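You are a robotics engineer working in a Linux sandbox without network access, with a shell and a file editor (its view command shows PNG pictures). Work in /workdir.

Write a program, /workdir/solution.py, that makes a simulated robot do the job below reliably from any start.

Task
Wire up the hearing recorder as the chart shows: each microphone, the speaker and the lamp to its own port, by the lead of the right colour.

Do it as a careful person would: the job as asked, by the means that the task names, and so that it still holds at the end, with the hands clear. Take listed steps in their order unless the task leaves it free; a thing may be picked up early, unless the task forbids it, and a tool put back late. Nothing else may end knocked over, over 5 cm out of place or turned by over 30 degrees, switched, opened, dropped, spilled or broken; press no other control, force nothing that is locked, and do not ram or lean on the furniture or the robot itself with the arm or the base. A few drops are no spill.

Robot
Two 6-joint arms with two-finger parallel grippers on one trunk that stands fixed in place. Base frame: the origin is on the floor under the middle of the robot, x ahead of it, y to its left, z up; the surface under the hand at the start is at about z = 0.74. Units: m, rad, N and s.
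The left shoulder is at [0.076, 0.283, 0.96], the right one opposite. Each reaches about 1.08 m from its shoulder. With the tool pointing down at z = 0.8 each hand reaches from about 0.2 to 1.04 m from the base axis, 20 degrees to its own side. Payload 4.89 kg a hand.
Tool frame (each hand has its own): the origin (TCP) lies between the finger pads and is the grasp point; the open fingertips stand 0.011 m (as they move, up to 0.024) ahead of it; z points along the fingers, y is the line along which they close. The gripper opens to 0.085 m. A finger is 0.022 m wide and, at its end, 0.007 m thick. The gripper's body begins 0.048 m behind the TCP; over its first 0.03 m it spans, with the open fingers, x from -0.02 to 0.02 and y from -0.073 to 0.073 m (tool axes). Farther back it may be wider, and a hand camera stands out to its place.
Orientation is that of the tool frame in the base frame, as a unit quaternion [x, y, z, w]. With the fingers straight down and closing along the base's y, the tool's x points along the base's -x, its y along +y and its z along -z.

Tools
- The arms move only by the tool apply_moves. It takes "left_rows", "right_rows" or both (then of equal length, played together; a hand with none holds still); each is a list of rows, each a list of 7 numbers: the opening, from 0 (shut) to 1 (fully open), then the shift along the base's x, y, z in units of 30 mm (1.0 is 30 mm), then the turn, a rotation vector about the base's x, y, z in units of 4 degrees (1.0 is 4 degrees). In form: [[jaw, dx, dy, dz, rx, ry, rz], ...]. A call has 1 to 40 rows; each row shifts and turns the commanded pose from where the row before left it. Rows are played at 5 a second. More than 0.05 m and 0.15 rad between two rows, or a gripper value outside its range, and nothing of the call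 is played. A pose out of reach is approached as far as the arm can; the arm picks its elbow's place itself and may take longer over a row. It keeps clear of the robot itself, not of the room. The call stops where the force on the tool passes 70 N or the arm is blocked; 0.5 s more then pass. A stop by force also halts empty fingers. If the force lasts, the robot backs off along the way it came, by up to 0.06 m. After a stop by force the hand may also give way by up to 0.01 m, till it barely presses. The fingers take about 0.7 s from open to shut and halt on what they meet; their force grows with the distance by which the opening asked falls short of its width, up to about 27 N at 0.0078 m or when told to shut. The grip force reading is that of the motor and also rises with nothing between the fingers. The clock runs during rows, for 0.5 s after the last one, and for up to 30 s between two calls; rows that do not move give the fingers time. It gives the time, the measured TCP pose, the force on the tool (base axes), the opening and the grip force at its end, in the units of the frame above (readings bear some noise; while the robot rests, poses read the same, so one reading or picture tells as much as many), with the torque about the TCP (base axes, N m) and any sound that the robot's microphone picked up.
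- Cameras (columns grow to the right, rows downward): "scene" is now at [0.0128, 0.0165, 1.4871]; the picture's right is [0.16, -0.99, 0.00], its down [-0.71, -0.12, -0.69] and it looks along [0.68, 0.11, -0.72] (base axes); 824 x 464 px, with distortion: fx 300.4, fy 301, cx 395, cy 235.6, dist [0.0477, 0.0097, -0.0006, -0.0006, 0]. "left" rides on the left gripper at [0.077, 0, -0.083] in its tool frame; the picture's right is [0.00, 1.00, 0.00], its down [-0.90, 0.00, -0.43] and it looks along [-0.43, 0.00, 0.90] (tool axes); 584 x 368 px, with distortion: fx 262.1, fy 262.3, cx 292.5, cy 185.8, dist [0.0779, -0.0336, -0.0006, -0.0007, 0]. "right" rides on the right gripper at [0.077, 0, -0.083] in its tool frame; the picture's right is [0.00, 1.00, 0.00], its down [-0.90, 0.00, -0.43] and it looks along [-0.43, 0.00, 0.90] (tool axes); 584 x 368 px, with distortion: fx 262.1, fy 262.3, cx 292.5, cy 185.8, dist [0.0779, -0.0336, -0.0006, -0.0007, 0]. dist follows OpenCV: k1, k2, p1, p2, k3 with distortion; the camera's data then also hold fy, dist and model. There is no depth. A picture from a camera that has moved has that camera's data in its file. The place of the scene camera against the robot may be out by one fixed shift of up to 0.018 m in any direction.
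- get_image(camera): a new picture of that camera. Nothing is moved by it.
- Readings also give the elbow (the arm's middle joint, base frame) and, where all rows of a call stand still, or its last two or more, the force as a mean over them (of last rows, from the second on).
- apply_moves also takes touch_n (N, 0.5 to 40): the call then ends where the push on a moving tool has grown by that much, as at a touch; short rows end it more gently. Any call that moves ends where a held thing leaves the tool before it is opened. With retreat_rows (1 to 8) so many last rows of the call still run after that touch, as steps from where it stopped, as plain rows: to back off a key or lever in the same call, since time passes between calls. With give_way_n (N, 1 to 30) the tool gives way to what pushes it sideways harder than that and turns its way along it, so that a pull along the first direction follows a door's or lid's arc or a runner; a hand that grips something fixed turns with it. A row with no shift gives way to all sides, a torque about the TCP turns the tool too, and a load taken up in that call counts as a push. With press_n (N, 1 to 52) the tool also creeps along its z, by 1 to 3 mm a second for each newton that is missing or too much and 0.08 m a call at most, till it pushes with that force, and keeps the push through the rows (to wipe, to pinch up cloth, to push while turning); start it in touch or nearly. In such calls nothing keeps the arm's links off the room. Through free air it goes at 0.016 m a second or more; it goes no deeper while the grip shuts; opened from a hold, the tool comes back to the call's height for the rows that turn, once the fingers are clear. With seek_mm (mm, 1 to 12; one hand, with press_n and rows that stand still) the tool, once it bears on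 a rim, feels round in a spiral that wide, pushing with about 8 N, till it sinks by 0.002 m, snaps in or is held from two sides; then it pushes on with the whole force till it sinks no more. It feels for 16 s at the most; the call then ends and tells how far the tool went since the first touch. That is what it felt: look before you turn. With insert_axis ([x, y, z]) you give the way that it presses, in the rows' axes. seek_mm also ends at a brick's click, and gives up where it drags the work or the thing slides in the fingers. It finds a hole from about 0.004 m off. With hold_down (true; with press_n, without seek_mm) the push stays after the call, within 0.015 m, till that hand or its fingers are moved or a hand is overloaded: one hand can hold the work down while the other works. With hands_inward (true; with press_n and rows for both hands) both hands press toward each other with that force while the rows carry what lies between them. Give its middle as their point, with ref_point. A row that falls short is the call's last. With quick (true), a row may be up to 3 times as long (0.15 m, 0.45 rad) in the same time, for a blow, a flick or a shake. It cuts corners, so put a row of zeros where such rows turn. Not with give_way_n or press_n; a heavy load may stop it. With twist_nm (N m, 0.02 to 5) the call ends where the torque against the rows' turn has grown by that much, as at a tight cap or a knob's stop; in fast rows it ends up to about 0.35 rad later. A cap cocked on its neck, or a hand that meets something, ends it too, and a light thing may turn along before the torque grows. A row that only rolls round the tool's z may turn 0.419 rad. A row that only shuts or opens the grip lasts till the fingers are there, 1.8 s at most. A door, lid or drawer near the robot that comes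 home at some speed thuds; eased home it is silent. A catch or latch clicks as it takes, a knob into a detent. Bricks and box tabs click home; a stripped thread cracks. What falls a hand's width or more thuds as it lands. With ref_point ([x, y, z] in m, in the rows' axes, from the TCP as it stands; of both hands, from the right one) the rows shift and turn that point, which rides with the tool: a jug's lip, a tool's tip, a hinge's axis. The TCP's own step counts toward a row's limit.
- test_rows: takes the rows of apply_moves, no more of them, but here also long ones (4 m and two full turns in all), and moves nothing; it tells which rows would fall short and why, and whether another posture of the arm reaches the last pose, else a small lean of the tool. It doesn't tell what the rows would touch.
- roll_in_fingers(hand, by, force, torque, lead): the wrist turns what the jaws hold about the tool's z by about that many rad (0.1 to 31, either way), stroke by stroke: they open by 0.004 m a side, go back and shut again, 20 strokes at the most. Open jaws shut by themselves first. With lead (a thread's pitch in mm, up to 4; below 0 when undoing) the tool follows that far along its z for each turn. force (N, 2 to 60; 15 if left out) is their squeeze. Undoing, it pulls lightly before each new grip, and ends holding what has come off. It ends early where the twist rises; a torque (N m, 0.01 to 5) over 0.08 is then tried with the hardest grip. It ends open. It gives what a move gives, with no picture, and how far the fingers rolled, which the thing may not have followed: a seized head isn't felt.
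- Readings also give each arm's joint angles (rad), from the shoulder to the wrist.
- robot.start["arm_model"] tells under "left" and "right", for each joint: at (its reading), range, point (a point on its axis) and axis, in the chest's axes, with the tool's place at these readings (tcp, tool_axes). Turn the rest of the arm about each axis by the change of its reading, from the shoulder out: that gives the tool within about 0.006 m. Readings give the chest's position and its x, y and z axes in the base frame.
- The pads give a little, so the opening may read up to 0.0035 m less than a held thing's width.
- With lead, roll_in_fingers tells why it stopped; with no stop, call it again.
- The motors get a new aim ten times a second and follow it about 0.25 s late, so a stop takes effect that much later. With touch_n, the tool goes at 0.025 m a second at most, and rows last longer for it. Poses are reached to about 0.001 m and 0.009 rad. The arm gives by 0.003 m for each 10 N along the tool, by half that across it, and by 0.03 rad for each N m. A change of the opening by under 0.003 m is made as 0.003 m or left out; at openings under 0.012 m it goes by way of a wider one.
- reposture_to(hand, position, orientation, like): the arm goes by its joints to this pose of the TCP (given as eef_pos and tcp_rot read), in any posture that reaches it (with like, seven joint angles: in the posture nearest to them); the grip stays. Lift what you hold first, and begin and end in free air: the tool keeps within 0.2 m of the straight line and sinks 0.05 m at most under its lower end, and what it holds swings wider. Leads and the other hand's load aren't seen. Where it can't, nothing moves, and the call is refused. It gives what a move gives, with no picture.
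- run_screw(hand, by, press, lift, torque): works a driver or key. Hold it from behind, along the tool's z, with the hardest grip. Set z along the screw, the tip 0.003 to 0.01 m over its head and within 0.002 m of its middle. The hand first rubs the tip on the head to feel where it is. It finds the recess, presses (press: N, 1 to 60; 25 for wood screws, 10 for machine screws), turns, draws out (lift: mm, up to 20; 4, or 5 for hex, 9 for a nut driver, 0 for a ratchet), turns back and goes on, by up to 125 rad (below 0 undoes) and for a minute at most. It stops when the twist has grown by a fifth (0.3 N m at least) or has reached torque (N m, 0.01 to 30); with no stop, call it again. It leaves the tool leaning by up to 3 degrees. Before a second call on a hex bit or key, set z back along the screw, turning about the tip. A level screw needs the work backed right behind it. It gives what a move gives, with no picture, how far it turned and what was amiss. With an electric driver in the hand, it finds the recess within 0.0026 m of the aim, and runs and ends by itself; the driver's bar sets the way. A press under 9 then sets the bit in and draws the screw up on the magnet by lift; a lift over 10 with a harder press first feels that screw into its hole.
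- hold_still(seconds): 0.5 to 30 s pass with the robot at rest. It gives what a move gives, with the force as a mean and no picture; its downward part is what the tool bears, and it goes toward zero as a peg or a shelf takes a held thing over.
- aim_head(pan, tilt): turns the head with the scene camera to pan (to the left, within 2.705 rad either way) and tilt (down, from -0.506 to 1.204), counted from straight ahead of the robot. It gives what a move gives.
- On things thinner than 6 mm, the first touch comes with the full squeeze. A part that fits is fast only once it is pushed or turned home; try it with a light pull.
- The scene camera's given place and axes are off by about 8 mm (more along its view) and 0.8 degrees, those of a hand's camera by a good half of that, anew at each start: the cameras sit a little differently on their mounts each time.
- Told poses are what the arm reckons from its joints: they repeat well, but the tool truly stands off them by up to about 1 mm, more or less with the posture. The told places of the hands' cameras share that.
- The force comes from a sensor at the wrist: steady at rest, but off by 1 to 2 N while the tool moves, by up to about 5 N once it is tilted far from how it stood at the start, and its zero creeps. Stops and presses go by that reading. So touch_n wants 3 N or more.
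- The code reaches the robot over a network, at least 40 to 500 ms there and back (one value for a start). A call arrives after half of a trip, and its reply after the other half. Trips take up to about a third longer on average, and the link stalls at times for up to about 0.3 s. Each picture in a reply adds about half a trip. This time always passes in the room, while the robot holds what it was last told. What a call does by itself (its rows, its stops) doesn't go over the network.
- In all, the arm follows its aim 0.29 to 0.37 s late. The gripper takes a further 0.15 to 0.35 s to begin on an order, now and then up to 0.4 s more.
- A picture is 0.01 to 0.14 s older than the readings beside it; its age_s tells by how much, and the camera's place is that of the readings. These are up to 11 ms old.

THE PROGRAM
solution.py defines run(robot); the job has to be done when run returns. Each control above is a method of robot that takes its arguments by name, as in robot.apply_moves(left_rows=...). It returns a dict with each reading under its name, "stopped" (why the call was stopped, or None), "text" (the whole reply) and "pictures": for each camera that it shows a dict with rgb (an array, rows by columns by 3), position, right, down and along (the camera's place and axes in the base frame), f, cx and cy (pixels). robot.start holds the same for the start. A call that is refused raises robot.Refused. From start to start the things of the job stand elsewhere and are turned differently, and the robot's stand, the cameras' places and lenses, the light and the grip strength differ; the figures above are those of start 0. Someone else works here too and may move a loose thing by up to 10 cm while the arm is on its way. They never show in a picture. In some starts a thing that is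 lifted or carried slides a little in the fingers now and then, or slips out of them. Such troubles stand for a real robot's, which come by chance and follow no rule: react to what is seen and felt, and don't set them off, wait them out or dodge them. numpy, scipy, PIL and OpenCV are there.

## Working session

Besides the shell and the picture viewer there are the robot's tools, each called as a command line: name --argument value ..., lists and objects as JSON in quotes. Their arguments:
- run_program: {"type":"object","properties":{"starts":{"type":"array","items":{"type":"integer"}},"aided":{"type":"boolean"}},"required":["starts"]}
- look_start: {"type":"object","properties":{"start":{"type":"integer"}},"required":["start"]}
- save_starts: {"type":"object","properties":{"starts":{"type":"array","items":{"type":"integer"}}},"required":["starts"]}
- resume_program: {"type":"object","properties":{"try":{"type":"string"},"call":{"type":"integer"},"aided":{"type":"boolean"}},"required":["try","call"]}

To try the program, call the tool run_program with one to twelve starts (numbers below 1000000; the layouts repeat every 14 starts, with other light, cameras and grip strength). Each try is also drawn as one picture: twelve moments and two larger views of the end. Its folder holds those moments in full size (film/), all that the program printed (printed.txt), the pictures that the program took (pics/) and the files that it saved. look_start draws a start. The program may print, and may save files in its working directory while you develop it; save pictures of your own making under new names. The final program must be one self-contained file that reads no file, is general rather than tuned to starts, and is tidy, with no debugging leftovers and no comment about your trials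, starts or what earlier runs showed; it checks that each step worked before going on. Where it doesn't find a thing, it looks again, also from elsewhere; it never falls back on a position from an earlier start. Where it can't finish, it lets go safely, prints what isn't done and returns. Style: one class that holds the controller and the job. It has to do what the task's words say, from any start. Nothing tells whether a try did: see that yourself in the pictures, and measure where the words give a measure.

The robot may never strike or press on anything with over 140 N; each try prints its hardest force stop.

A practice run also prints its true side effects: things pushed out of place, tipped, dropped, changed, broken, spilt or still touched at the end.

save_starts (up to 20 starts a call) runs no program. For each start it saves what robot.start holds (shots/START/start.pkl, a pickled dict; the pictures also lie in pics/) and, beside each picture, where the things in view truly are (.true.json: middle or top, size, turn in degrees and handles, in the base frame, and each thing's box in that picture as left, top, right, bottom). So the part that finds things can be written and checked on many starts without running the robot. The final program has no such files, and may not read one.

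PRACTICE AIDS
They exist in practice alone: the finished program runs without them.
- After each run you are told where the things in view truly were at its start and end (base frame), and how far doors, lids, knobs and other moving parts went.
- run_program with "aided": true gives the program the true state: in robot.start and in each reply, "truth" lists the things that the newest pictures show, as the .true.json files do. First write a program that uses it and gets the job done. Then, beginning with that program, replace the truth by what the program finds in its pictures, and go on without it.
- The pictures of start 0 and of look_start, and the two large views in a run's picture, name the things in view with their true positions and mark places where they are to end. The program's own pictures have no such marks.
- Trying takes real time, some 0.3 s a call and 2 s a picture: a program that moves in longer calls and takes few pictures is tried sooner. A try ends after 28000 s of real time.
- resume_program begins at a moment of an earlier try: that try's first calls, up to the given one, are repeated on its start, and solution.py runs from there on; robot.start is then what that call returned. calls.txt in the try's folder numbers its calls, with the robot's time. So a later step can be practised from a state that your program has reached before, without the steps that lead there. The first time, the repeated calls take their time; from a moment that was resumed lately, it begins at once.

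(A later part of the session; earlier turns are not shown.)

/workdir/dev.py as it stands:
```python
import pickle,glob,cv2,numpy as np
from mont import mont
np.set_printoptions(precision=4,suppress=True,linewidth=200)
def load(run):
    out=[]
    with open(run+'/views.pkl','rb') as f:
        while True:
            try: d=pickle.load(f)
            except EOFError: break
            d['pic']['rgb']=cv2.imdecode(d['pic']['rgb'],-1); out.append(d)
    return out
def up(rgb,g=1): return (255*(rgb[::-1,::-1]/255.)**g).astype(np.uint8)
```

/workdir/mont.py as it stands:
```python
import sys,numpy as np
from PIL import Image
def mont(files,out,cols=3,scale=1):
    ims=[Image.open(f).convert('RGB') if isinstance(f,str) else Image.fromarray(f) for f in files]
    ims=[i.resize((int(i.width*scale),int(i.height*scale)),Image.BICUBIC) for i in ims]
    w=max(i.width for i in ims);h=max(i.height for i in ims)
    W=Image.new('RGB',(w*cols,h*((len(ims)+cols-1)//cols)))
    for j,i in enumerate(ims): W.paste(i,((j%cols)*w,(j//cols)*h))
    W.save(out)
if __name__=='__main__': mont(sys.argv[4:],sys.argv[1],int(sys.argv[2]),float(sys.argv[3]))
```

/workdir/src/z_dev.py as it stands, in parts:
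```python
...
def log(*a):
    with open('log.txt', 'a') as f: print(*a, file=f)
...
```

View /workdir/runs/013_start0/film.png

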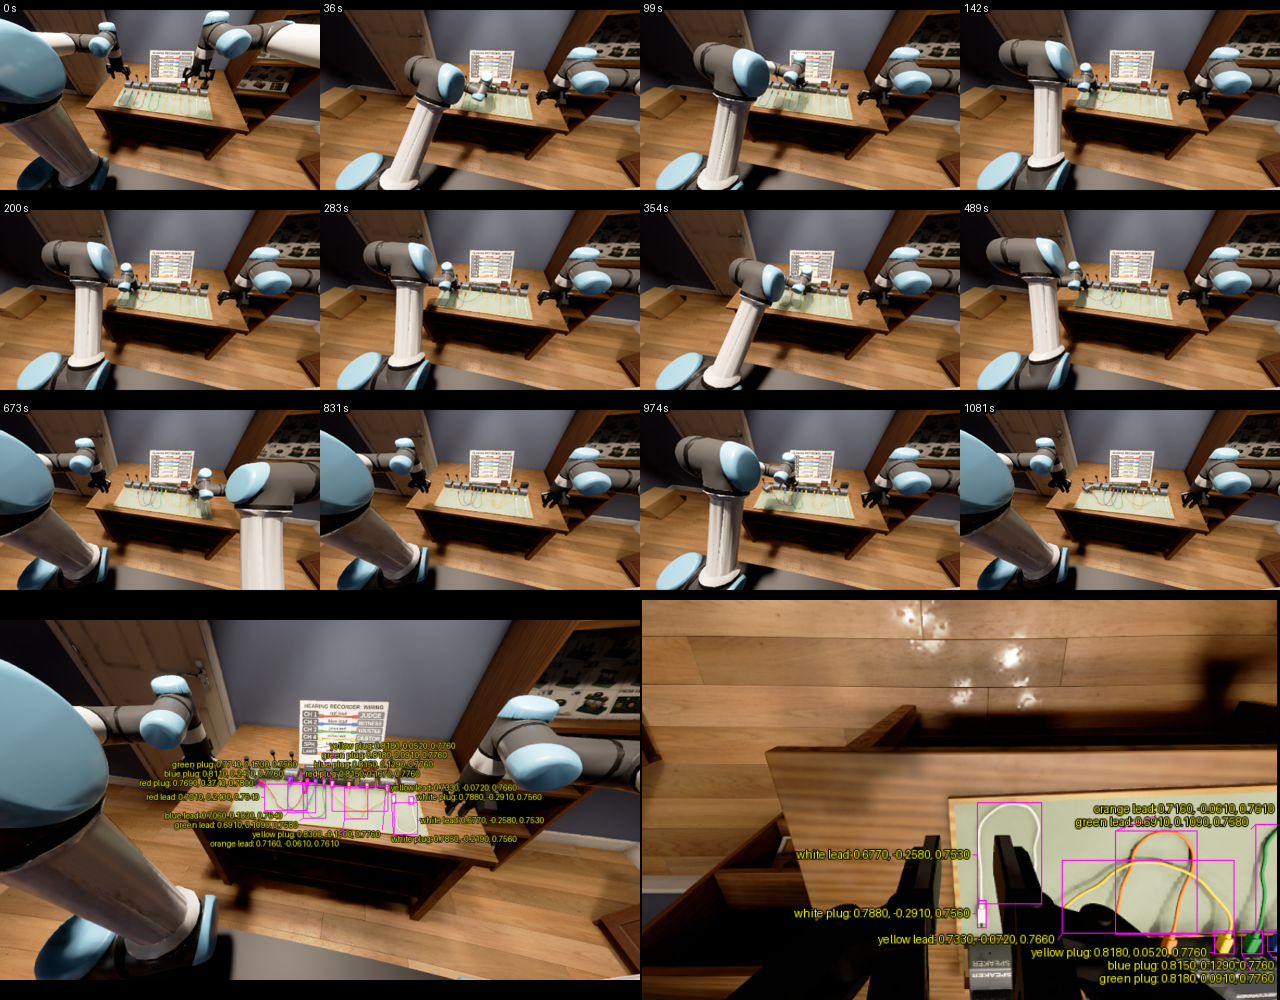

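```bash
cd /workdir && cat > cond.py <<'E'
import re,sys
# condensed log: one token per push
L=open(sys.argv[1]+'/log.txt').read().split('CONNECT')[1:]
sel=list(map(int,sys.argv[2:])) or range(len(L))
for i in sel:
    b=L[i].splitlines(); print('==',i,b[0]); out=[]
    for k,l in enumerate(b[1:],1):
        if ' push ' in l:
            m=re.search(r'\[(.*?)\] err \[(.*?)\] F \[(.*?)\] w (\S+)(.*)',l); p=list(map(float,m[1].split())); F=list(map(float,m[3].split(',')))
            g=re.search(r'asked (\S+) got (\S+) (.*)',b[k+1])
            if float(g[1])>14.5: out.append(f'|{p[1]*1000:.1f},{p[2]*1000:.1f}'); continue
            out.append(f"{g[1]}>{g[2]}:{-F[0]:.0f}N"+(g[3].replace(' ','') if g[3]!='(0, 0)' else '')+m[5].strip()[:40])
        elif 'gap asked' in l or l.startswith('  look') or re.search(r' (locate|close_in|park|let_go) [lr] ',l) and l.rstrip()[-1].isdigit(): pass
        else:
            if out: print('   ',' '.join(out)); out=[]
            print(re.sub(r' +',' ',l)[:210])
E
python cond.py runs/013_start0 1 3 4 5 7 10
```

```text
== 1  green [0.8312 0.337  0.7757]
 PLUGS green ['(0.7755 0.1763 0.7567 yaw 0 s 0.88)'] [([0.821, 0.094, 0.776], -90.0), ([0.778, 0.176, 0.756], -90.0)]
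 PLUGS green ['(0.7751 0.1764 0.7567 yaw 0 s 0.91)'] [([0.821, 0.094, 0.776], -90.0), ([0.778, 0.176, 0.756], -90.0)]
 133.4 grasp l [0.7667 0.1762 0.7993] err [-0.1 -0.2 -0.1] F [-0.7, 0.1, 0.3] w 0.0249 
 135.4 grasp l [0.7667 0.1759 0.777 ] err [-0.1 -0.5 -0.4] F [-1.0, 0.2, 0.0] w 0.0249 
 137.4 grasp l [0.7667 0.1759 0.7771] err [-0.1 -0.5 -0.3] F [-0.9, 0.3, 0.4] w 0.0127 
 141.8 insert l [0.7847 0.3369 0.7957] err [-0.4 -0.1 -0.4] F [-1.0, 0.6, 0.2] w 0.0127 
 MOUTH [0. 0. 0.]
    |336.8,795.4 7.0>10.1:10N |336.9,795.9 |336.8,798.2 7.0>9.9:10N |336.6,797.7 |336.8,793.8 7.0>14.6:24N |336.7,793.9 |338.7,796.9 7.0>9.9:10N |338.4,797.3 |334.6,795.1 7.0>14.4:24N |334.5,795.0 |339.1,794.9 7.0>10.2:9N |338.4,794.8 |334.8,796.6 7.0>14.1:24N |334.5,796.5 |336.6,799.5 7.0>13.8:24N |336.8,799.8 |336.6,792.3 7.0>14.0:20N |336.9,792.3 |336.5,796.0
 205.2 lay_down l [0.7659 0.1758 0.8219] err [-0.9 -0.6 -0.5] F [-0.4, 0.3, -0.3] w 0.0127 
 208.3 lay_down l [0.7661 0.1757 0.7792] err [-0.7 -0.7 -0.2] F [-0.8, 0.3, 0.2] w 0.0127 
RESULT green [0.8312 0.337 0.7757] False 304
== 3  red [0.831  0.1702 0.7759]
 PLUGS red ['(0.7761 0.2342 0.7567 yaw 0 s 0.92)', '(0.7760 0.3059 0.7567 yaw 0 s 0.91)', '(0.7290 0.2342 0.7567 yaw 0 s 0.56)'] [([0.778, 0.234, 0.756], -90.0), ([0.778, 0.306, 0.756], -90.0)]
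 PLUGS red ['(0.7753 0.2346 0.7567 yaw 0 s 0.89)'] [([0.778, 0.234, 0.756], -90.0), ([0.778, 0.306, 0.756], -90.0)]
 303.7 grasp l [0.7664 0.2342 0.7992] err [-0.8 -0.2 -0.2] F [-0.5, 0.2, 0.3] w 0.0249 
 305.7 grasp l [0.7662 0.2339 0.7769] err [-1. -0.5 -0.5] F [-0.3, 0.1, 0.2] w 0.0249 
 307.7 grasp l [0.7662 0.2339 0.7769] err [-1. -0.5 -0.5] F [-0.2, 0.0, 0.2] w 0.0127 
 310.9 insert l [0.7832 0.1695 0.7956] err [-0.8 -0.7 -0.5] F [-0.8, -0.1, 0.3] w 0.0127 
 MOUTH [ 0. -0.4 0. ]
    |169.1,795.7 7.0>9.2:3N 4.2>6.3:4N 1.3>4.1:7N -0.9>2.2:9N -2.8>0.4:9N['heard: snap'] -4.6>-0.7:11N -1.7>-0.7:2N
RESULT red [0.831 0.1702 0.7759] True 533
== 4  yellow [0.8303 0.0566 0.7763]
 PLUGS yellow ['(0.7744 0.0459 0.7567 yaw 0 s 0.92)', '(0.7758 -0.0261 0.7567 yaw -2 s 0.91)', '(0.7247 0.0463 0.7567 yaw 0 s 0.53)'] [([0.778, 0.046, 0.756], -90.0), ([0.778, -0.026, 0.756], -90.0)]
 PLUGS yellow ['(0.7753 0.0461 0.7567 yaw -2 s 0.89)'] [([0.778, 0.046, 0.756], -90.0), ([0.778, -0.026, 0.756], -90.0)]
 336.3 grasp l [0.765 0.0459 0.7989] err [-1.4 -0.4 -0.5] F [-0.5, 0.3, 0.1] w 0.0249 
 338.3 grasp l [0.7651 0.0456 0.7769] err [-1.3 -0.7 -0.5] F [-0.4, 0.3, 0.0] w 0.0249 
 340.3 grasp l [0.7651 0.0457 0.777 ] err [-1.3 -0.6 -0.4] F [-0.5, 0.4, 0.2] w 0.0131 
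 342.7 insert l [0.7823 0.0563 0.796 ] err [-0.8 -0.3 -0.7] F [-0.5, 0.1, 0.5] w 0.0127 
 MOUTH [ 0. -0.6 0. ]
    |55.1,796.0 7.0>9.6:5N |55.5,796.0 |55.3,797.9 7.0>9.1:5N 4.1>7.2:6N 2.2>5.8:7N 0.8>5.3:9N 0.3>3.9:11N(3,0) -1.1>3.8:14N(3,0) -4.2>3.6:23N(3,0) -7.4>3.1:32N(3,0) -1.9>1.6:2N(-3,0) -3.4>1.6:9N(-3,0) -6.4>1.1:17N(-3,0)['heard: snap'] -3.9>1.1:9N(-3,0) 0.1>1.7:-3N(-3,0)
RESULT yellow [0.8303 0.0566 0.7763] True 629
== 5  blue [0.8309 0.1324 0.7759]
 PLUGS blue ['(0.7760 0.3642 0.7567 yaw 0 s 0.94)', '(0.7763 0.4360 0.7567 yaw 0 s 0.89)'] [([0.778, 0.364, 0.756], -90.0), ([0.778, 0.436, 0.756], -90.0)]
 PLUGS blue ['(0.7758 0.3642 0.7567 yaw 0 s 0.91)'] [([0.778, 0.364, 0.756], -90.0), ([0.778, 0.436, 0.756], -90.0)]
 386.4 grasp l [0.7655 0.3642 0.7989] err [-1.9 -0. -0.5] F [-0.4, 0.3, 0.2] w 0.0249 
 388.4 grasp l [0.7656 0.3643 0.777 ] err [-1.8 0.1 -0.4] F [-0.6, 0.1, -0.2] w 0.0249 
 390.4 grasp l [0.7656 0.3642 0.777 ] err [-1.8 -0. -0.4] F [-0.6, 0.2, 0.0] w 0.0127 
 395.8 insert l [0.7814 0.1325 0.796 ] err [-1.7 0.1 -0.3] F [-0.6, 0.3, -0.1] w 0.0127 
 MOUTH [ 0. -0.4 0. ]
    |131.6,795.6 7.0>9.5:3N |131.7,796.1 |131.7,798.4 7.0>9.3:3N 4.3>7.9:7N 2.9>6.3:6N 1.3>5.2:8N 0.2>4.4:10N -0.6>3.1:12N(3,0) -1.9>3.0:14N(3,0) -5.0>2.5:22N(3,0) -8.5>1.6:30N(3,0) -3.4>0.4:4N(-3,0)['heard: snap'] -4.6>0.4:6N(-3,0) -0.6>1.3:-2N(-3,0)
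RESULT blue [0.8309 0.1324 0.7759] True 730
== 7  red [0.8311 0.4251 0.7759]
 PLUGS red ['(0.7784 0.3054 0.7567 yaw 14 s 0.92)'] [([0.822, 0.17, 0.776], -90.0), ([0.78, 0.306, 0.756], -74.0)]
 PLUGS red ['(0.7780 0.3054 0.7567 yaw 16 s 0.88)'] [([0.822, 0.17, 0.776], -90.0), ([0.78, 0.306, 0.756], -74.0)]
 474.6 grasp l [0.768 0.3027 0.7987] err [-2. -0.3 -0.7] F [-1.0, 0.2, 0.4] w 0.0249 
 476.6 grasp l [0.7681 0.3026 0.7767] err [-1.9 -0.4 -0.7] F [-0.7, 0.0, -0.1] w 0.0249 
 478.4 grasp l [0.7681 0.3026 0.7767] err [-1.9 -0.4 -0.7] F [-0.9, 0.0, 0.1] w 0.0127 
 482.2 insert l [0.7805 0.4247 0.7948] err [-2.6 -0.4 -1.1] F [-0.8, 0.2, -0.3] w 0.0131 
 MOUTH [ 0. -0.3 0. ]
    |424.8,795.1 7.0>9.9:2N |424.8,795.1 |425.0,797.1 7.0>9.7:2N |424.6,797.3 |424.4,793.1 7.0>12.2:10N |424.6,793.6 |426.4,796.2 7.0>9.8:3N |426.5,796.7 |422.6,793.9 7.0>12.2:11N |422.7,794.2 |426.7,794.0 7.0>12.3:11N |426.8,794.3 |423.1,796.2 7.0>12.0:10N |422.7,795.8 |424.5,799.4 7.0>12.1:12N |424.5,799.3 |424.5,791.3 7.0>12.0:11N |425.0,791.2 |424.9,795.5
 544.9 lay_down l [0.7681 0.3029 0.8215] err [-1.9 -0.1 -0.9] F [-0.4, 0.6, -0.2] w 0.0131 
 548.1 lay_down l [0.7678 0.3031 0.7791] err [-2.2 0.1 -0.3] F [-0.5, 0.5, -0.2] w 0.0131 
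RESULT red [0.8311 0.4251 0.7759] False 987
== 10  white [ 0.8313 -0.2753  0.7753]
 PLUGS white ['(0.7893 -0.2881 0.7552 yaw 0 s 0.90)', '(0.7882 -0.2143 0.7552 yaw 2 s 0.88)', '(0.7421 -0.2887 0.7552 yaw 0 s 0.53)'] [([0.788, -0.216, 0.756], -89.0), ([0.789, -0.288, 0.756], -89.0)]
 PLUGS white ['(0.7728 -0.2884 0.7552 yaw 0 s 0.73)'] [([0.788, -0.216, 0.756], -89.0), ([0.789, -0.288, 0.756], -89.0)]
 PLUGS white ['(0.7897 -0.2881 0.7552 yaw 0 s 0.92)', '(0.7884 -0.2143 0.7552 yaw 2 s 0.87)'] [([0.788, -0.216, 0.756], -89.0), ([0.789, -0.288, 0.756], -89.0)]
 PLUGS white ['(0.7737 -0.2884 0.7552 yaw 0 s 0.74)'] [([0.788, -0.216, 0.756], -89.0), ([0.789, -0.288, 0.756], -89.0)]
 PLUGS white ['(0.7898 -0.2879 0.7552 yaw 0 s 0.92)', '(0.7885 -0.2141 0.7552 yaw 2 s 0.87)', '(0.6950 -0.2901 0.7552 yaw 4 s 0.50)'] [([0.788, -0.216, 0.756], -89.0), ([0.789, -0.288, 0.756], -89.0)]
 PLUGS white ['(0.7738 -0.2885 0.7552 yaw 0 s 0.75)'] [([0.788, -0.216, 0.756], -89.0), ([0.789, -0.288, 0.756], -89.0)]
RESULT white [ 0.8313 -0.2753 0.7753] False 1296
```

```bash
cd /workdir && python cond.py runs/013_start0 6 8 9 12 13 16 17 18| grep -v grasp | cut -c1-1500; python - <<'E'
from dev import *
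D=load('runs/013_start0')
for d in D:
    if d['tag']=='locate':
        print(d['n'],d['ctx']['colour'],[(t['name'][:3],t['centre'][0],t['centre'][1]) for t in d['truth'] if t['name'].endswith('plug') and t['centre'][2]>.77][:4])
print({t['name'] for d in D for t in d['truth'] or []})
E
```

```text
== 6  blue [0.8312 0.2501 0.7758]
 PLUGS blue ['(0.7682 0.3991 0.7567 yaw 62 s 0.87)'] [([0.821, 0.132, 0.775], -90.0), ([0.77, 0.4, 0.756], -27.0)]
 PLUGS blue ['(0.7689 0.3989 0.7567 yaw 62 s 0.91)'] [([0.821, 0.132, 0.775], -90.0), ([0.77, 0.4, 0.756], -27.0)]
 446.8 insert l [0.7826 0.2499 0.7953] err [-1.7 -0.2 -0.7] F [-1.0, 0.3, 0.0] w 0.0131 
 MOUTH [-0. 0.1 0. ]
    |250.0,795.3 7.0>9.3:2N 4.3>7.2:4N 2.2>5.1:5N 0.1>4.0:8N -1.0>3.3:10N -4.7>0.5:13N -7.5>-2.1:13N['heard: snap'] -7.1>-2.1:13N -3.1>-1.9:-2N
RESULT blue [0.8312 0.2501 0.7758] True 805
== 8  red [0.8311 0.4251 0.7759]
 PLUGS red ['(0.7788 0.3063 0.7567 yaw 14 s 0.93)'] [([0.822, 0.17, 0.776], -90.0), ([0.78, 0.306, 0.756], -75.0)]
 PLUGS red ['(0.7779 0.3060 0.7567 yaw 14 s 0.88)'] [([0.822, 0.17, 0.776], -90.0), ([0.78, 0.306, 0.756], -75.0)]
 566.0 insert l [0.7807 0.4248 0.7954] err [-2.2 -0.3 -0.7] F [-0.3, 0.3, -0.3] w 0.0127 
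 MOUTH [-0. 0.1 0. ]
    |424.9,795.4 7.0>11.2:6N |425.2,795.8 |425.0,797.3 7.0>9.9:2N |425.1,797.1 |425.1,793.2 7.0>12.3:10N |425.2,793.5 |427.2,796.3 7.0>10.0:3N |426.3,796.4 |422.6,794.2 7.0>12.3:10N |423.1,794.4 |426.7,794.0 7.0>12.2:11N |427.0,794.8 |423.2,796.8 7.0>9.7:2N |422.7,796.2 |425.2,799.0 7.0>12.2:10N |425.3,799.2 |425.3,791.9 7.0>12.1:11N |424.8,791.6 |424.5,795.3
 628.8 lay_down l [0.7675 0.3036 0.8217] err [-2.6 -0.5 -0.7] F [0.1, 0.9, -0.3] w 0.0131 
 632.0 lay_down l [0.7677 0.3036 0.779 ] err [-2.4 -0.5 -0.4] F [-0.4, 0.8, -0.1] w 0.0131 
RESULT red [0.8311 0.4251 0.7759] False 1164
== 9  yellow [ 0.8312 -0.1873  0.7752]
 PLUGS yellow ['(0.7747 -0.0270 0.7552 yaw -2 s 0.89)'] [([0.821, 0.056, 0.776], -90.0), ([0.778, -0.026, 0.756], -91.0)]
 PLUGS yellow ['(0.7771 -0.0266 0.7552 yaw 0 s 0.89)'] [([0.821, 0.056, 0.776], -90.0), ([0.778, -0.026, 0.756], -91.0)]
 655.7 insert r [ 0.7847 -0.1883 0.797 ] err [-0. -1. 0.7] F [0.5, 0.4, 0.9] w 0.0127 
 MOUTH [ 0. -0.1 0. ]
    |-188.4,796.6 7.0>9.5:7N |-188.3,796.6 |-188.1,798.6 7.0>10.0:6N |-188.3,798.4 |-188.4,794.6 7.0>9.0:7N 4.0>6.3:7N 1.3>5.6:11N 0.6>3.9:14N(3,0) -1.1>3.7:21N(3,0) -4.3>2.1:24N(3,0) -5.9>1.1:24N(3,0) -9.9>-6.1:16N(3,0) -17.1>-12.6:19N(3,0)['heard: snap'] -17.6>-12.7:19N(3,0) -13.7>-12.6:7N(3,0)
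RESULT yellow [ 0.8312 -0.1873 0.7752] True 1281
== 12  orange [ 0.831  -0.0203  0.7755]
 PLUGS orange ['(0.7839 -0.0864 0.7552 yaw 0 s 0.92)', '(0.7871 -0.1587 0.7552 yaw 0 s 0.82)'] 
 PLUGS orange ['(0.7851 -0.0866 0.7552 yaw 0 s 0.91)'] 
 740.7 insert r [ 0.7852 -0.0212 0.7966] err [ 0.1 -0.9 0. ] F [0.3, 0.7, 1.3] w 0.0127 
 MOUTH [0. 0. 0.]
    |-20.9,796.6 3.0>2.9:-0N -2.1>-1.7:2N -6.7>-4.4:9N -9.4>-5.2:13N -13.2>-9.7:12N['heard: snap'] -14.7>-10.2:13N -11.2>-10.1:4N
RESULT orange [ 0.831 -0.0203 0.7755] True 1373
== 13  orange [ 0.8315 -0.1003  0.7752]
 PLUGS orange ['(0.7888 -0.1588 0.7552 yaw -16 s 0.87)'] 
 PLUGS orange ['(0.7888 -0.1591 0.7552 yaw -16 s 0.85)'] 
 774.8 insert r [ 0.7859 -0.1009 0.7961] err [ 0.1 -0.6 -0.3] F [0.9, 0.2, 0.7] w 0.0127 
 MOUTH [0. 0. 0.]
    |-101.6,796.4 3.0>2.8:-0N -2.2>-1.7:0N -6.7>-4.9:4N -9.9>-7.1:9N -15.1>-11.3:11N['heard: snap'] -16.3>-11.4:16N -12.4>-11.3:4N
RESULT orange [ 0.8315 -0.1003 0.7752] True 1434
== 16  red [0.8311 0.4251 0.7759]
 PLUGS red ['(0.7825 0.3043 0.7567 yaw 12 s 0.93)'] [([0.828, 0.169, 0.776], -89.0), ([0.784, 0.305, 0.756], -77.0)]
 PLUGS red ['(0.7819 0.3047 0.7567 yaw 14 s 0.88)'] [([0.828, 0.169, 0.776], -89.0), ([0.784, 0.305, 0.756], -77.0)]
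 846.2 insert l [0.7803 0.4245 0.7958] err [-2.5 -0.6 -0.6] F [-0.1, 1.0, -0.4] w 0.0131 
 MOUTH [ 0. -1.1 0. ]
    |424.4,795.9 7.0>9.4:0N 4.4>7.5:3N 2.5>6.2:5N 1.2>5.7:6N 0.7>2.6:5N(3,0) -2.4>1.8:11N(3,0) -6.2>0.1:18N(3,0) -7.9>-0.6:21N(3,0) -11.6>-4.9:19N(3,0) -15.9>-9.9:16N(3,0) |422.7,796.0 |422.7,796.3 7.0>12.6:13N |423.2,796.3 |423.2,796.0 7.0>13.3:15N |423.6,795.8 |423.9,796.0 7.0>13.5:16N |424.0,795.9 |423.1,795.8 7.0>13.4:16N |422.0,795.9 |422.9,796.1 7.0>13.6:16N |423.8,795.8 |423.5,796.0 7.0>13.3:15N |422.4,796.1 |422.8,796.4 7.0>13.7:14N |423.3,798.0 |423.5,795.9 7.0>13.6:18N |423.6,795.6 |423.0,795.7
 925.5 lay_down l [0.7731 0.322 0.8223] err [0. 0. 0.] F [0.0, 1.0, -0.2] w 0.0 stopped in row 9 (left hand): the held thing left the tool; the commanded pose is now the measured one 
RESULT red [0.8311 0.4251 0.7759] False 1677
== 17  red [0.8311 0.4251 0.7759]
 PLUGS red ['(0.7784 0.3764 0.7567 yaw 52 s 0.69)'] [([0.815, 0.167, 0.776], -88.0), ([0.768, 0.373, 0.78], -37.0)]
 PLUGS red ['(0.7737 0.3854 0.7567 yaw 58 s 0.61)'] [([0.815, 0.167, 0.776], -88.0), ([0.769, 0.373, 0.78], -35.0)]
 PLUGS red ['(0.7866 0.3740 0.7567 yaw 52 s 0.83)'] [([0.815, 0.167, 0.776], -88.0), ([0.769, 0.373, 0.78], -35.0)]
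 PLUGS red ['(0.7766 0.3825 0.7567 yaw 48 s 0.62)'] [([0.815, 0.167, 0.776], -88.0), ([0.769, 0.373, 0.78], -35.0)]
 PLUGS red ['(0.7866 0.3744 0.7567 yaw 52 s 0.82)'] [([0.815, 0.167, 0.776], -88.0), ([0.769, 0.373, 0.78], -35.0)]
 PLUGS red ['(0.7765 0.3821 0.7567 yaw 48 s 0.64)'] [([0.815, 0.167, 0.776], -88.0), ([0.769, 0.374, 0.78], -35.0)]
RESULT red [0.8311 0.4251 0.7759] False 1703
== 18  green [0.8312 0.337  0.7757]
 PLUGS green [] [([0.818, 0.091, 0.776], -87.0), ([0.774, 0.173, 0.756], -85.0)]
 PLUGS green [] [([0.818, 0.091, 0.776], -87.0), ([0.774, 0.173, 0.756], -85.0)]
 PLUGS green ['(0.7735 0.1727 0.7567 yaw -2 s 0.80)'] [([0.818, 0.091, 0.776], -87.0), ([0.774, 0.173, 0.756], -85.0)]
 PLUGS green [] [([0.818, 0.091, 0.776], -87.0), ([0.774, 0.173, 0.756], -85.0)]
 PLUGS green [] [([0.818, 0.091, 0.776], -87.0), ([0.774, 0.173, 0.756], -85.0)]
 PLUGS green [] [([0.818, 0.091, 0.776], -87.0), ([0.774, 0.173, 0.756], -85.0)]
 PLUGS green ['(0.7732 0.1725 0.7567 yaw -2 s 0.80)'] [([0.818, 0.091, 0.776], -87.0), ([0.774, 0.173, 0.756], -85.0)]
 PLUGS green [] [([0.818, 0.091, 0.776], -87.0), ([0.774, 0.173, 0.756], -85.0)]
 PLUGS green [] [([0.818, 0.091, 0.776], -87.0), ([0.774, 0.173, 0.756], -85.0)]
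 PLUGS green [] [([0.818, 0.091, 0.776], -87.0), ([0.774, 0.173, 0.756], -85.0)]
 PLUGS green ['(0.7734 0.1724 0.7567 yaw -2 s 0.80)'] [([0.818, 0.091, 0.776], -87.0), ([0.774, 0.173, 0.756], -85.0)]
 PLUGS green ['(0.7737 0.1740 0.7567 yaw 178 s 0.56)'] [([0.818, 0.091, 0.776], -87.0), ([0.774, 0.173, 0.756], -85.0)]
RESULT green [0.8312 0.337 0.7757] False 1729
20 green []
23 green [('gre', 0.821, 0.094)]
26 green [('gre', 0.821, 0.094)]
29 red [('gre', 0.822, 0.094)]
32 yellow [('red', 0.822, 0.17), ('gre', 0.822, 0.094)]
35 blue [('red', 0.822, 0.17), ('gre', 0.822, 0.094), ('yel', 0.821, 0.056)]
38 blue [('red', 0.822, 0.17), ('blu', 0.821, 0.132), ('gre', 0.822, 0.094), ('yel', 0.821, 0.056)]
41 red [('red', 0.822, 0.17), ('blu', 0.821, 0.132), ('blu', 0.823, 0.25), ('gre', 0.822, 0.094)]
44 red [('red', 0.822, 0.17), ('blu', 0.821, 0.132), ('blu', 0.823, 0.25), ('gre', 0.822, 0.094)]
47 yellow [('red', 0.822, 0.17), ('blu', 0.821, 0.132), ('blu', 0.823, 0.25), ('gre', 0.822, 0.094)]
50 white [('red', 0.828, 0.168), ('blu', 0.827, 0.13), ('blu', 0.827, 0.249), ('gre', 0.829, 0.092)]
52 white [('red', 0.828, 0.168), ('blu', 0.827, 0.13), ('blu', 0.827, 0.249), ('gre', 0.829, 0.092)]
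54 white [('red', 0.828, 0.168), ('blu', 0.827, 0.13), ('blu', 0.827, 0.249), ('gre', 0.829, 0.092)]
56 white [('red', 0.828, 0.168), ('blu', 0.827, 0.13), ('blu', 0.827, 0.249), ('gre', 0.829, 0.092)]
58 white [('red', 0.828, 0.168), ('blu', 0.827, 0.13), ('blu', 0.827, 0.249), ('gre', 0.829, 0.092)]
60 white [('red', 0.828, 0.168), ('blu', 0.827, 0.13), ('blu', 0.827, 0.249), ('gre', 0.829, 0.092)]
62 orange [('red', 0.828, 0.168), ('blu', 0.827, 0.13), ('blu', 0.827, 0.249), ('gre', 0.829, 0.092)]
65 orange [('red', 0.828, 0.169), ('blu', 0.828, 0.131), ('blu', 0.827, 0.249), ('gre', 0.83, 0.093)]
68 white [('red', 0.828, 0.169), ('blu', 0.828, 0.131), ('blu', 0.827, 0.249), ('gre', 0.83, 0.093)]
70 white [('red', 0.828, 0.169), ('blu', 0.828, 0.131), ('blu', 0.827, 0.249), ('gre', 0.83, 0.093)]
72 white [('red', 0.828, 0.169), ('blu', 0.828, 0.131), ('blu', 0.827, 0.249), ('gre', 0.83, 0.093)]
74 white [('red', 0.828, 0.169), ('blu', 0.828, 0.131), ('blu', 0.827, 0.249), ('gre', 0.83, 0.093)]
76 white [('red', 0.828, 0.169), ('blu', 0.828, 0.131), ('blu', 0.827, 0.249), ('gre', 0.83, 0.093)]
78 white [('red', 0.828, 0.169), ('blu', 0.828, 0.131), ('blu', 0.827, 0.249), ('gre', 0.83, 0.093)]
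80 red [('red', 0.828, 0.169), ('blu', 0.828, 0.131), ('blu', 0.827, 0.249), ('gre', 0.83, 0.093)]
83 red [('red', 0.815, 0.167), ('red', 0.768, 0.373), ('blu', 0.815, 0.129), ('blu', 0.811, 0.247)]
85 red [('red', 0.815, 0.167), ('red', 0.769, 0.373), ('blu', 0.815, 0.129), ('blu', 0.811, 0.247)]
87 red [('red', 0.815, 0.167), ('red', 0.769, 0.373), ('blu', 0.815, 0.129), ('blu', 0.811, 0.247)]
89 green [('red', 0.815, 0.167), ('red', 0.769, 0.374), ('blu', 0.815, 0.129), ('blu', 0.811, 0.247)]
90 green [('red', 0.815, 0.167), ('red', 0.769, 0.374), ('blu', 0.815, 0.129), ('blu', 0.811, 0.247)]
91 green [('red', 0.815, 0.167), ('red', 0.769, 0.374), ('blu', 0.815, 0.129), ('blu', 0.811, 0.247)]
93 green [('red', 0.815, 0.167), ('red', 0.769, 0.374), ('blu', 0.815, 0.129), ('blu', 0.811, 0.247)]
94 green [('red', 0.815, 0.167), ('red', 0.769, 0.374), ('blu', 0.815, 0.129), ('blu', 0.811, 0.247)]
95 green [('red', 0.815, 0.167), ('red', 0.769, 0.374), ('blu', 0.815, 0.129), ('blu', 0.811, 0.247)]
97 green [('red', 0.815, 0.167), ('red', 0.769, 0.374), ('blu', 0.815, 0.129), ('blu', 0.811, 0.247)]
98 green [('red', 0.815, 0.167), ('red', 0.769, 0.374), ('blu', 0.815, 0.129), ('blu', 0.811, 0.247)]
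99 green [('red', 0.815, 0.167), ('red', 0.769, 0.374), ('blu', 0.815, 0.129), ('blu', 0.811, 0.247)]
101 green [('red', 0.815, 0.167), ('red', 0.769, 0.374), ('blu', 0.815, 0.129), ('blu', 0.811, 0.247)]
102 green [('red', 0.815, 0.167), ('red', 0.769, 0.374), ('blu', 0.815, 0.129), ('blu', 0.811, 0.247)]
103 green [('red', 0.815, 0.167), ('red', 0.769, 0.374), ('blu', 0.815, 0.129), ('blu', 0.811, 0.247)]
105 green [('red', 0.815, 0.167), ('red', 0.769, 0.374), ('blu', 0.815, 0.129), ('blu', 0.811, 0.247)]
106 green [('red', 0.815, 0.167), ('red', 0.769, 0.374), ('blu', 0.815, 0.129), ('blu', 0.811, 0.247)]
107 green [('red', 0.815, 0.167), ('red', 0.769, 0.374), ('blu', 0.815, 0.129), ('blu', 0.811, 0.247)]
109 green [('red', 0.815, 0.167), ('red', 0.769, 0.374), ('blu', 0.815, 0.129), ('blu', 0.811, 0.247)]
110 green [('red', 0.815, 0.167), ('red', 0.769, 0.374), ('blu', 0.815, 0.129), ('blu', 0.811, 0.247)]
111 green [('red', 0.815, 0.167), ('red', 0.769, 0.374), ('blu', 0.815, 0.129), ('blu', 0.811, 0.247)]
113 white [('red', 0.815, 0.167), ('red', 0.769, 0.374), ('blu', 0.815, 0.129), ('blu', 0.811, 0.247)]
115 white [('red', 0.815, 0.167), ('red', 0.769, 0.374), ('blu', 0.815, 0.129), ('blu', 0.811, 0.247)]
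117 white [('red', 0.815, 0.167), ('red', 0.769, 0.374), ('blu', 0.815, 0.129), ('blu', 0.811, 0.247)]
119 white [('red', 0.815, 0.167), ('red', 0.769, 0.374), ('blu', 0.815, 0.129), ('blu', 0.811, 0.247)]
121 white [('red', 0.815, 0.167), ('red', 0.769, 0.374), ('blu', 0.815, 0.129), ('blu', 0.811, 0.247)]
123 white [('red', 0.815, 0.167), ('red', 0.769, 0.374), ('blu', 0.815, 0.129), ('blu', 0.811, 0.247)]
125 white [('red', 0.815, 0.167), ('red', 0.769, 0.374), ('blu', 0.815, 0.129), ('blu', 0.811, 0.247)]
127 white [('red', 0.815, 0.167), ('red', 0.769, 0.374), ('blu', 0.815, 0.129), ('blu', 0.811, 0.247)]
129 white [('red', 0.815, 0.167), ('red', 0.769, 0.374), ('blu', 0.815, 0.129), ('blu', 0.811, 0.247)]
131 white [('red', 0.815, 0.167), ('red', 0.769, 0.374), ('blu', 0.815, 0.129), ('blu', 0.811, 0.247)]
133 white [('red', 0.815, 0.167), ('red', 0.769, 0.374), ('blu', 0.815, 0.129), ('blu', 0.811, 0.247)]
135 white [('red', 0.815, 0.167), ('red', 0.769, 0.374), ('blu', 0.815, 0.129), ('blu', 0.811, 0.247)]
{'orange lead', 'red plug', 'green plug', 'green lead', 'white lead', 'blue plug', 'yellow plug', 'white plug', 'blue lead', 'yellow lead', 'red lead'}
```

```bash
cd /workdir && python - <<'E'
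import re
L=open('runs/013_start0/log.txt').read().split('CONNECT')[1:]
for i in (1,4,9):
    b=L[i].splitlines(); print('==',i,b[0])
    for k,l in enumerate(b):
        if ' push ' in l:
            m=re.search(r'\[(.*?)\] err \[(.*?)\] F \[(.*?)\]',l); g=re.search(r'asked (\S+) got (\S+) (.*)',b[k+1])
            if float(g[1])<14.5 and float(g[2])<11.5 or k<14: print(g[1],g[2],g[3],m[1],'|',m[2],'|',m[3])
E
grep -m3 -n "apply_moves" runs/013_start0/calls.txt | cut -c1-300
```

```text
== 1  green [0.8312 0.337  0.7757]
19.0 19.9 (0, 0) 0.7912 0.3368 0.7954 | -0.9 -0.2 -0.7 | -0.8, 0.5, 0.0
7.0 10.1 (0, 0) 0.801  0.3373 0.7964 | -3.1  0.3  0.3 | -9.8, 1.8, 2.2
7.0 9.9 (0, 0) 0.8012 0.3372 0.7968 | -2.9  0.2 -1.3 | -10.0, 2.0, -1.0
7.0 9.9 (0, 0) 0.8012 0.3377 0.7967 | -2.9 -1.3 -0.4 | -10.2, -3.3, 0.8
7.0 10.2 (0, 0) 0.8009 0.3378 0.7966 | -3.2 -1.2  1.5 | -9.0, -1.0, 2.6
== 4  yellow [0.8303 0.0566 0.7763]
19.0 20.5 (0, 0) 0.7886 0.0551 0.796  | -1.5 -0.9 -0.7 | -0.8, 0.3, -0.1
7.0 9.6 (0, 0) 0.7995 0.0561 0.7965 | -2.6  0.1 -0.2 | -4.7, 2.1, 0.4
7.0 9.1 (0, 0) 0.8    0.0558 0.7969 | -2.1 -0.2 -1.8 | -5.2, 1.5, -2.3
4.1 7.2 (0, 0) 0.8019 0.0558 0.7968 | -3.1 -0.2 -1.9 | -5.5, 1.7, -1.7
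2.2 5.8 (0, 0) 0.8033 0.0558 0.7969 | -3.6 -0.2 -1.8 | -7.1, 2.0, -3.3
0.8 5.3 (0, 0) 0.8038 0.0557 0.7967 | -4.5 -0.3 -2.  | -9.1, 2.5, -1.6
0.3 3.9 (3, 0) 0.8052 0.056  0.7983 | -4.7 -0.  -1.7 | -11.4, 3.5, -0.8
-1.1 3.8 (3, 0) 0.8053 0.056  0.7984 | -6.  -0.  -1.6 | -13.9, 3.7, -0.2
-4.2 3.6 (3, 0) 0.8055 0.056  0.7985 | -8.9 -0.  -1.5 | -22.7, 3.9, 1.5
-7.4 3.1 (3, 0) 0.806  0.0555 0.7986 | -11.6  -0.5  -1.4 | -32.2, 6.3, 2.5
-1.9 1.6 (-3, 0) 0.8075 0.0559 0.7953 | -2.5 -0.1 -2.1 | -2.3, 0.1, -5.7
-3.4 1.6 (-3, 0) 0.8075 0.0559 0.7953 | -4.  -0.1 -2.1 | -9.0, 2.4, -4.7
-6.4 1.1 (-3, 0) 0.808  0.0559 0.7955 | -6.5 -0.1 -1.9 | -16.6, 2.6, -3.2
-3.9 1.1 (-3, 0) 0.808  0.0559 0.7954 | -4.  -0.1 -2.  | -9.0, 2.3, -4.7
0.1 1.7 (-3, 0) 0.8074 0.0561 0.7953 | -0.6  0.1 -2.1 | 2.6, 0.2, -6.2
== 9  yellow [ 0.8312 -0.1873  0.7752]
7.0 9.5 (0, 0)  0.8012 -0.1874  0.7961 | -2.5  0.1 -0.2 | -6.9, 2.2, 0.8
7.0 10.0 (0, 0)  0.8007 -0.1875  0.7967 | -3.  -0.  -1.6 | -6.2, 1.8, -1.9
7.0 9.0 (0, 0)  0.8017 -0.1876  0.7958 | -2.  -0.1  1.5 | -6.6, 1.3, 4.4
4.0 6.3 (0, 0)  0.8044 -0.1876  0.7957 | -2.3 -0.1  1.4 | -7.2, 1.5, 3.4
1.3 5.6 (0, 0)  0.8051 -0.1876  0.7959 | -4.3 -0.1  1.6 | -11.2, 0.7, 3.8
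0.6 3.9 (3, 0)  0.8068 -0.1873  0.7975 | -4.4  0.2  1.9 | -14.3, -0.3, 6.2
-1.1 3.7 (3, 0)  0.807  -0.1874  0.7976 | -5.9  0.1  2.  | -20.7, 0.3, 7.1
-4.3 2.1 (3, 0)  0.8086 -0.1876  0.7971 | -7.5 -0.1  1.5 | -23.9, -0.4, 7.9
-5.9 1.1 (3, 0)  0.8096 -0.1876  0.7971 | -8.1 -0.1  1.5 | -24.3, -0.6, 6.6
-9.9 -6.1 (3, 0)  0.8168 -0.1882  0.7969 | -4.9 -0.7  1.3 | -15.5, -0.4, 4.2
-17.1 -12.6 (3, 0)  0.8233 -0.1884  0.7967 | -5.6 -0.9  1.1 | -19.1, -2.0, 5.4
-17.6 -12.7 (3, 0)  0.8234 -0.1884  0.7967 | -6.  -0.9  1.1 | -18.8, -2.0, 5.4
-13.7 -12.6 (3, 0)  0.8233 -0.1883  0.7965 | -2.2 -0.8  0.9 | -7.0, -1.1, 3.9
1:1 2.4 s apply_moves
2:2 5.3 s apply_moves
3:3 8.3 s apply_moves
```

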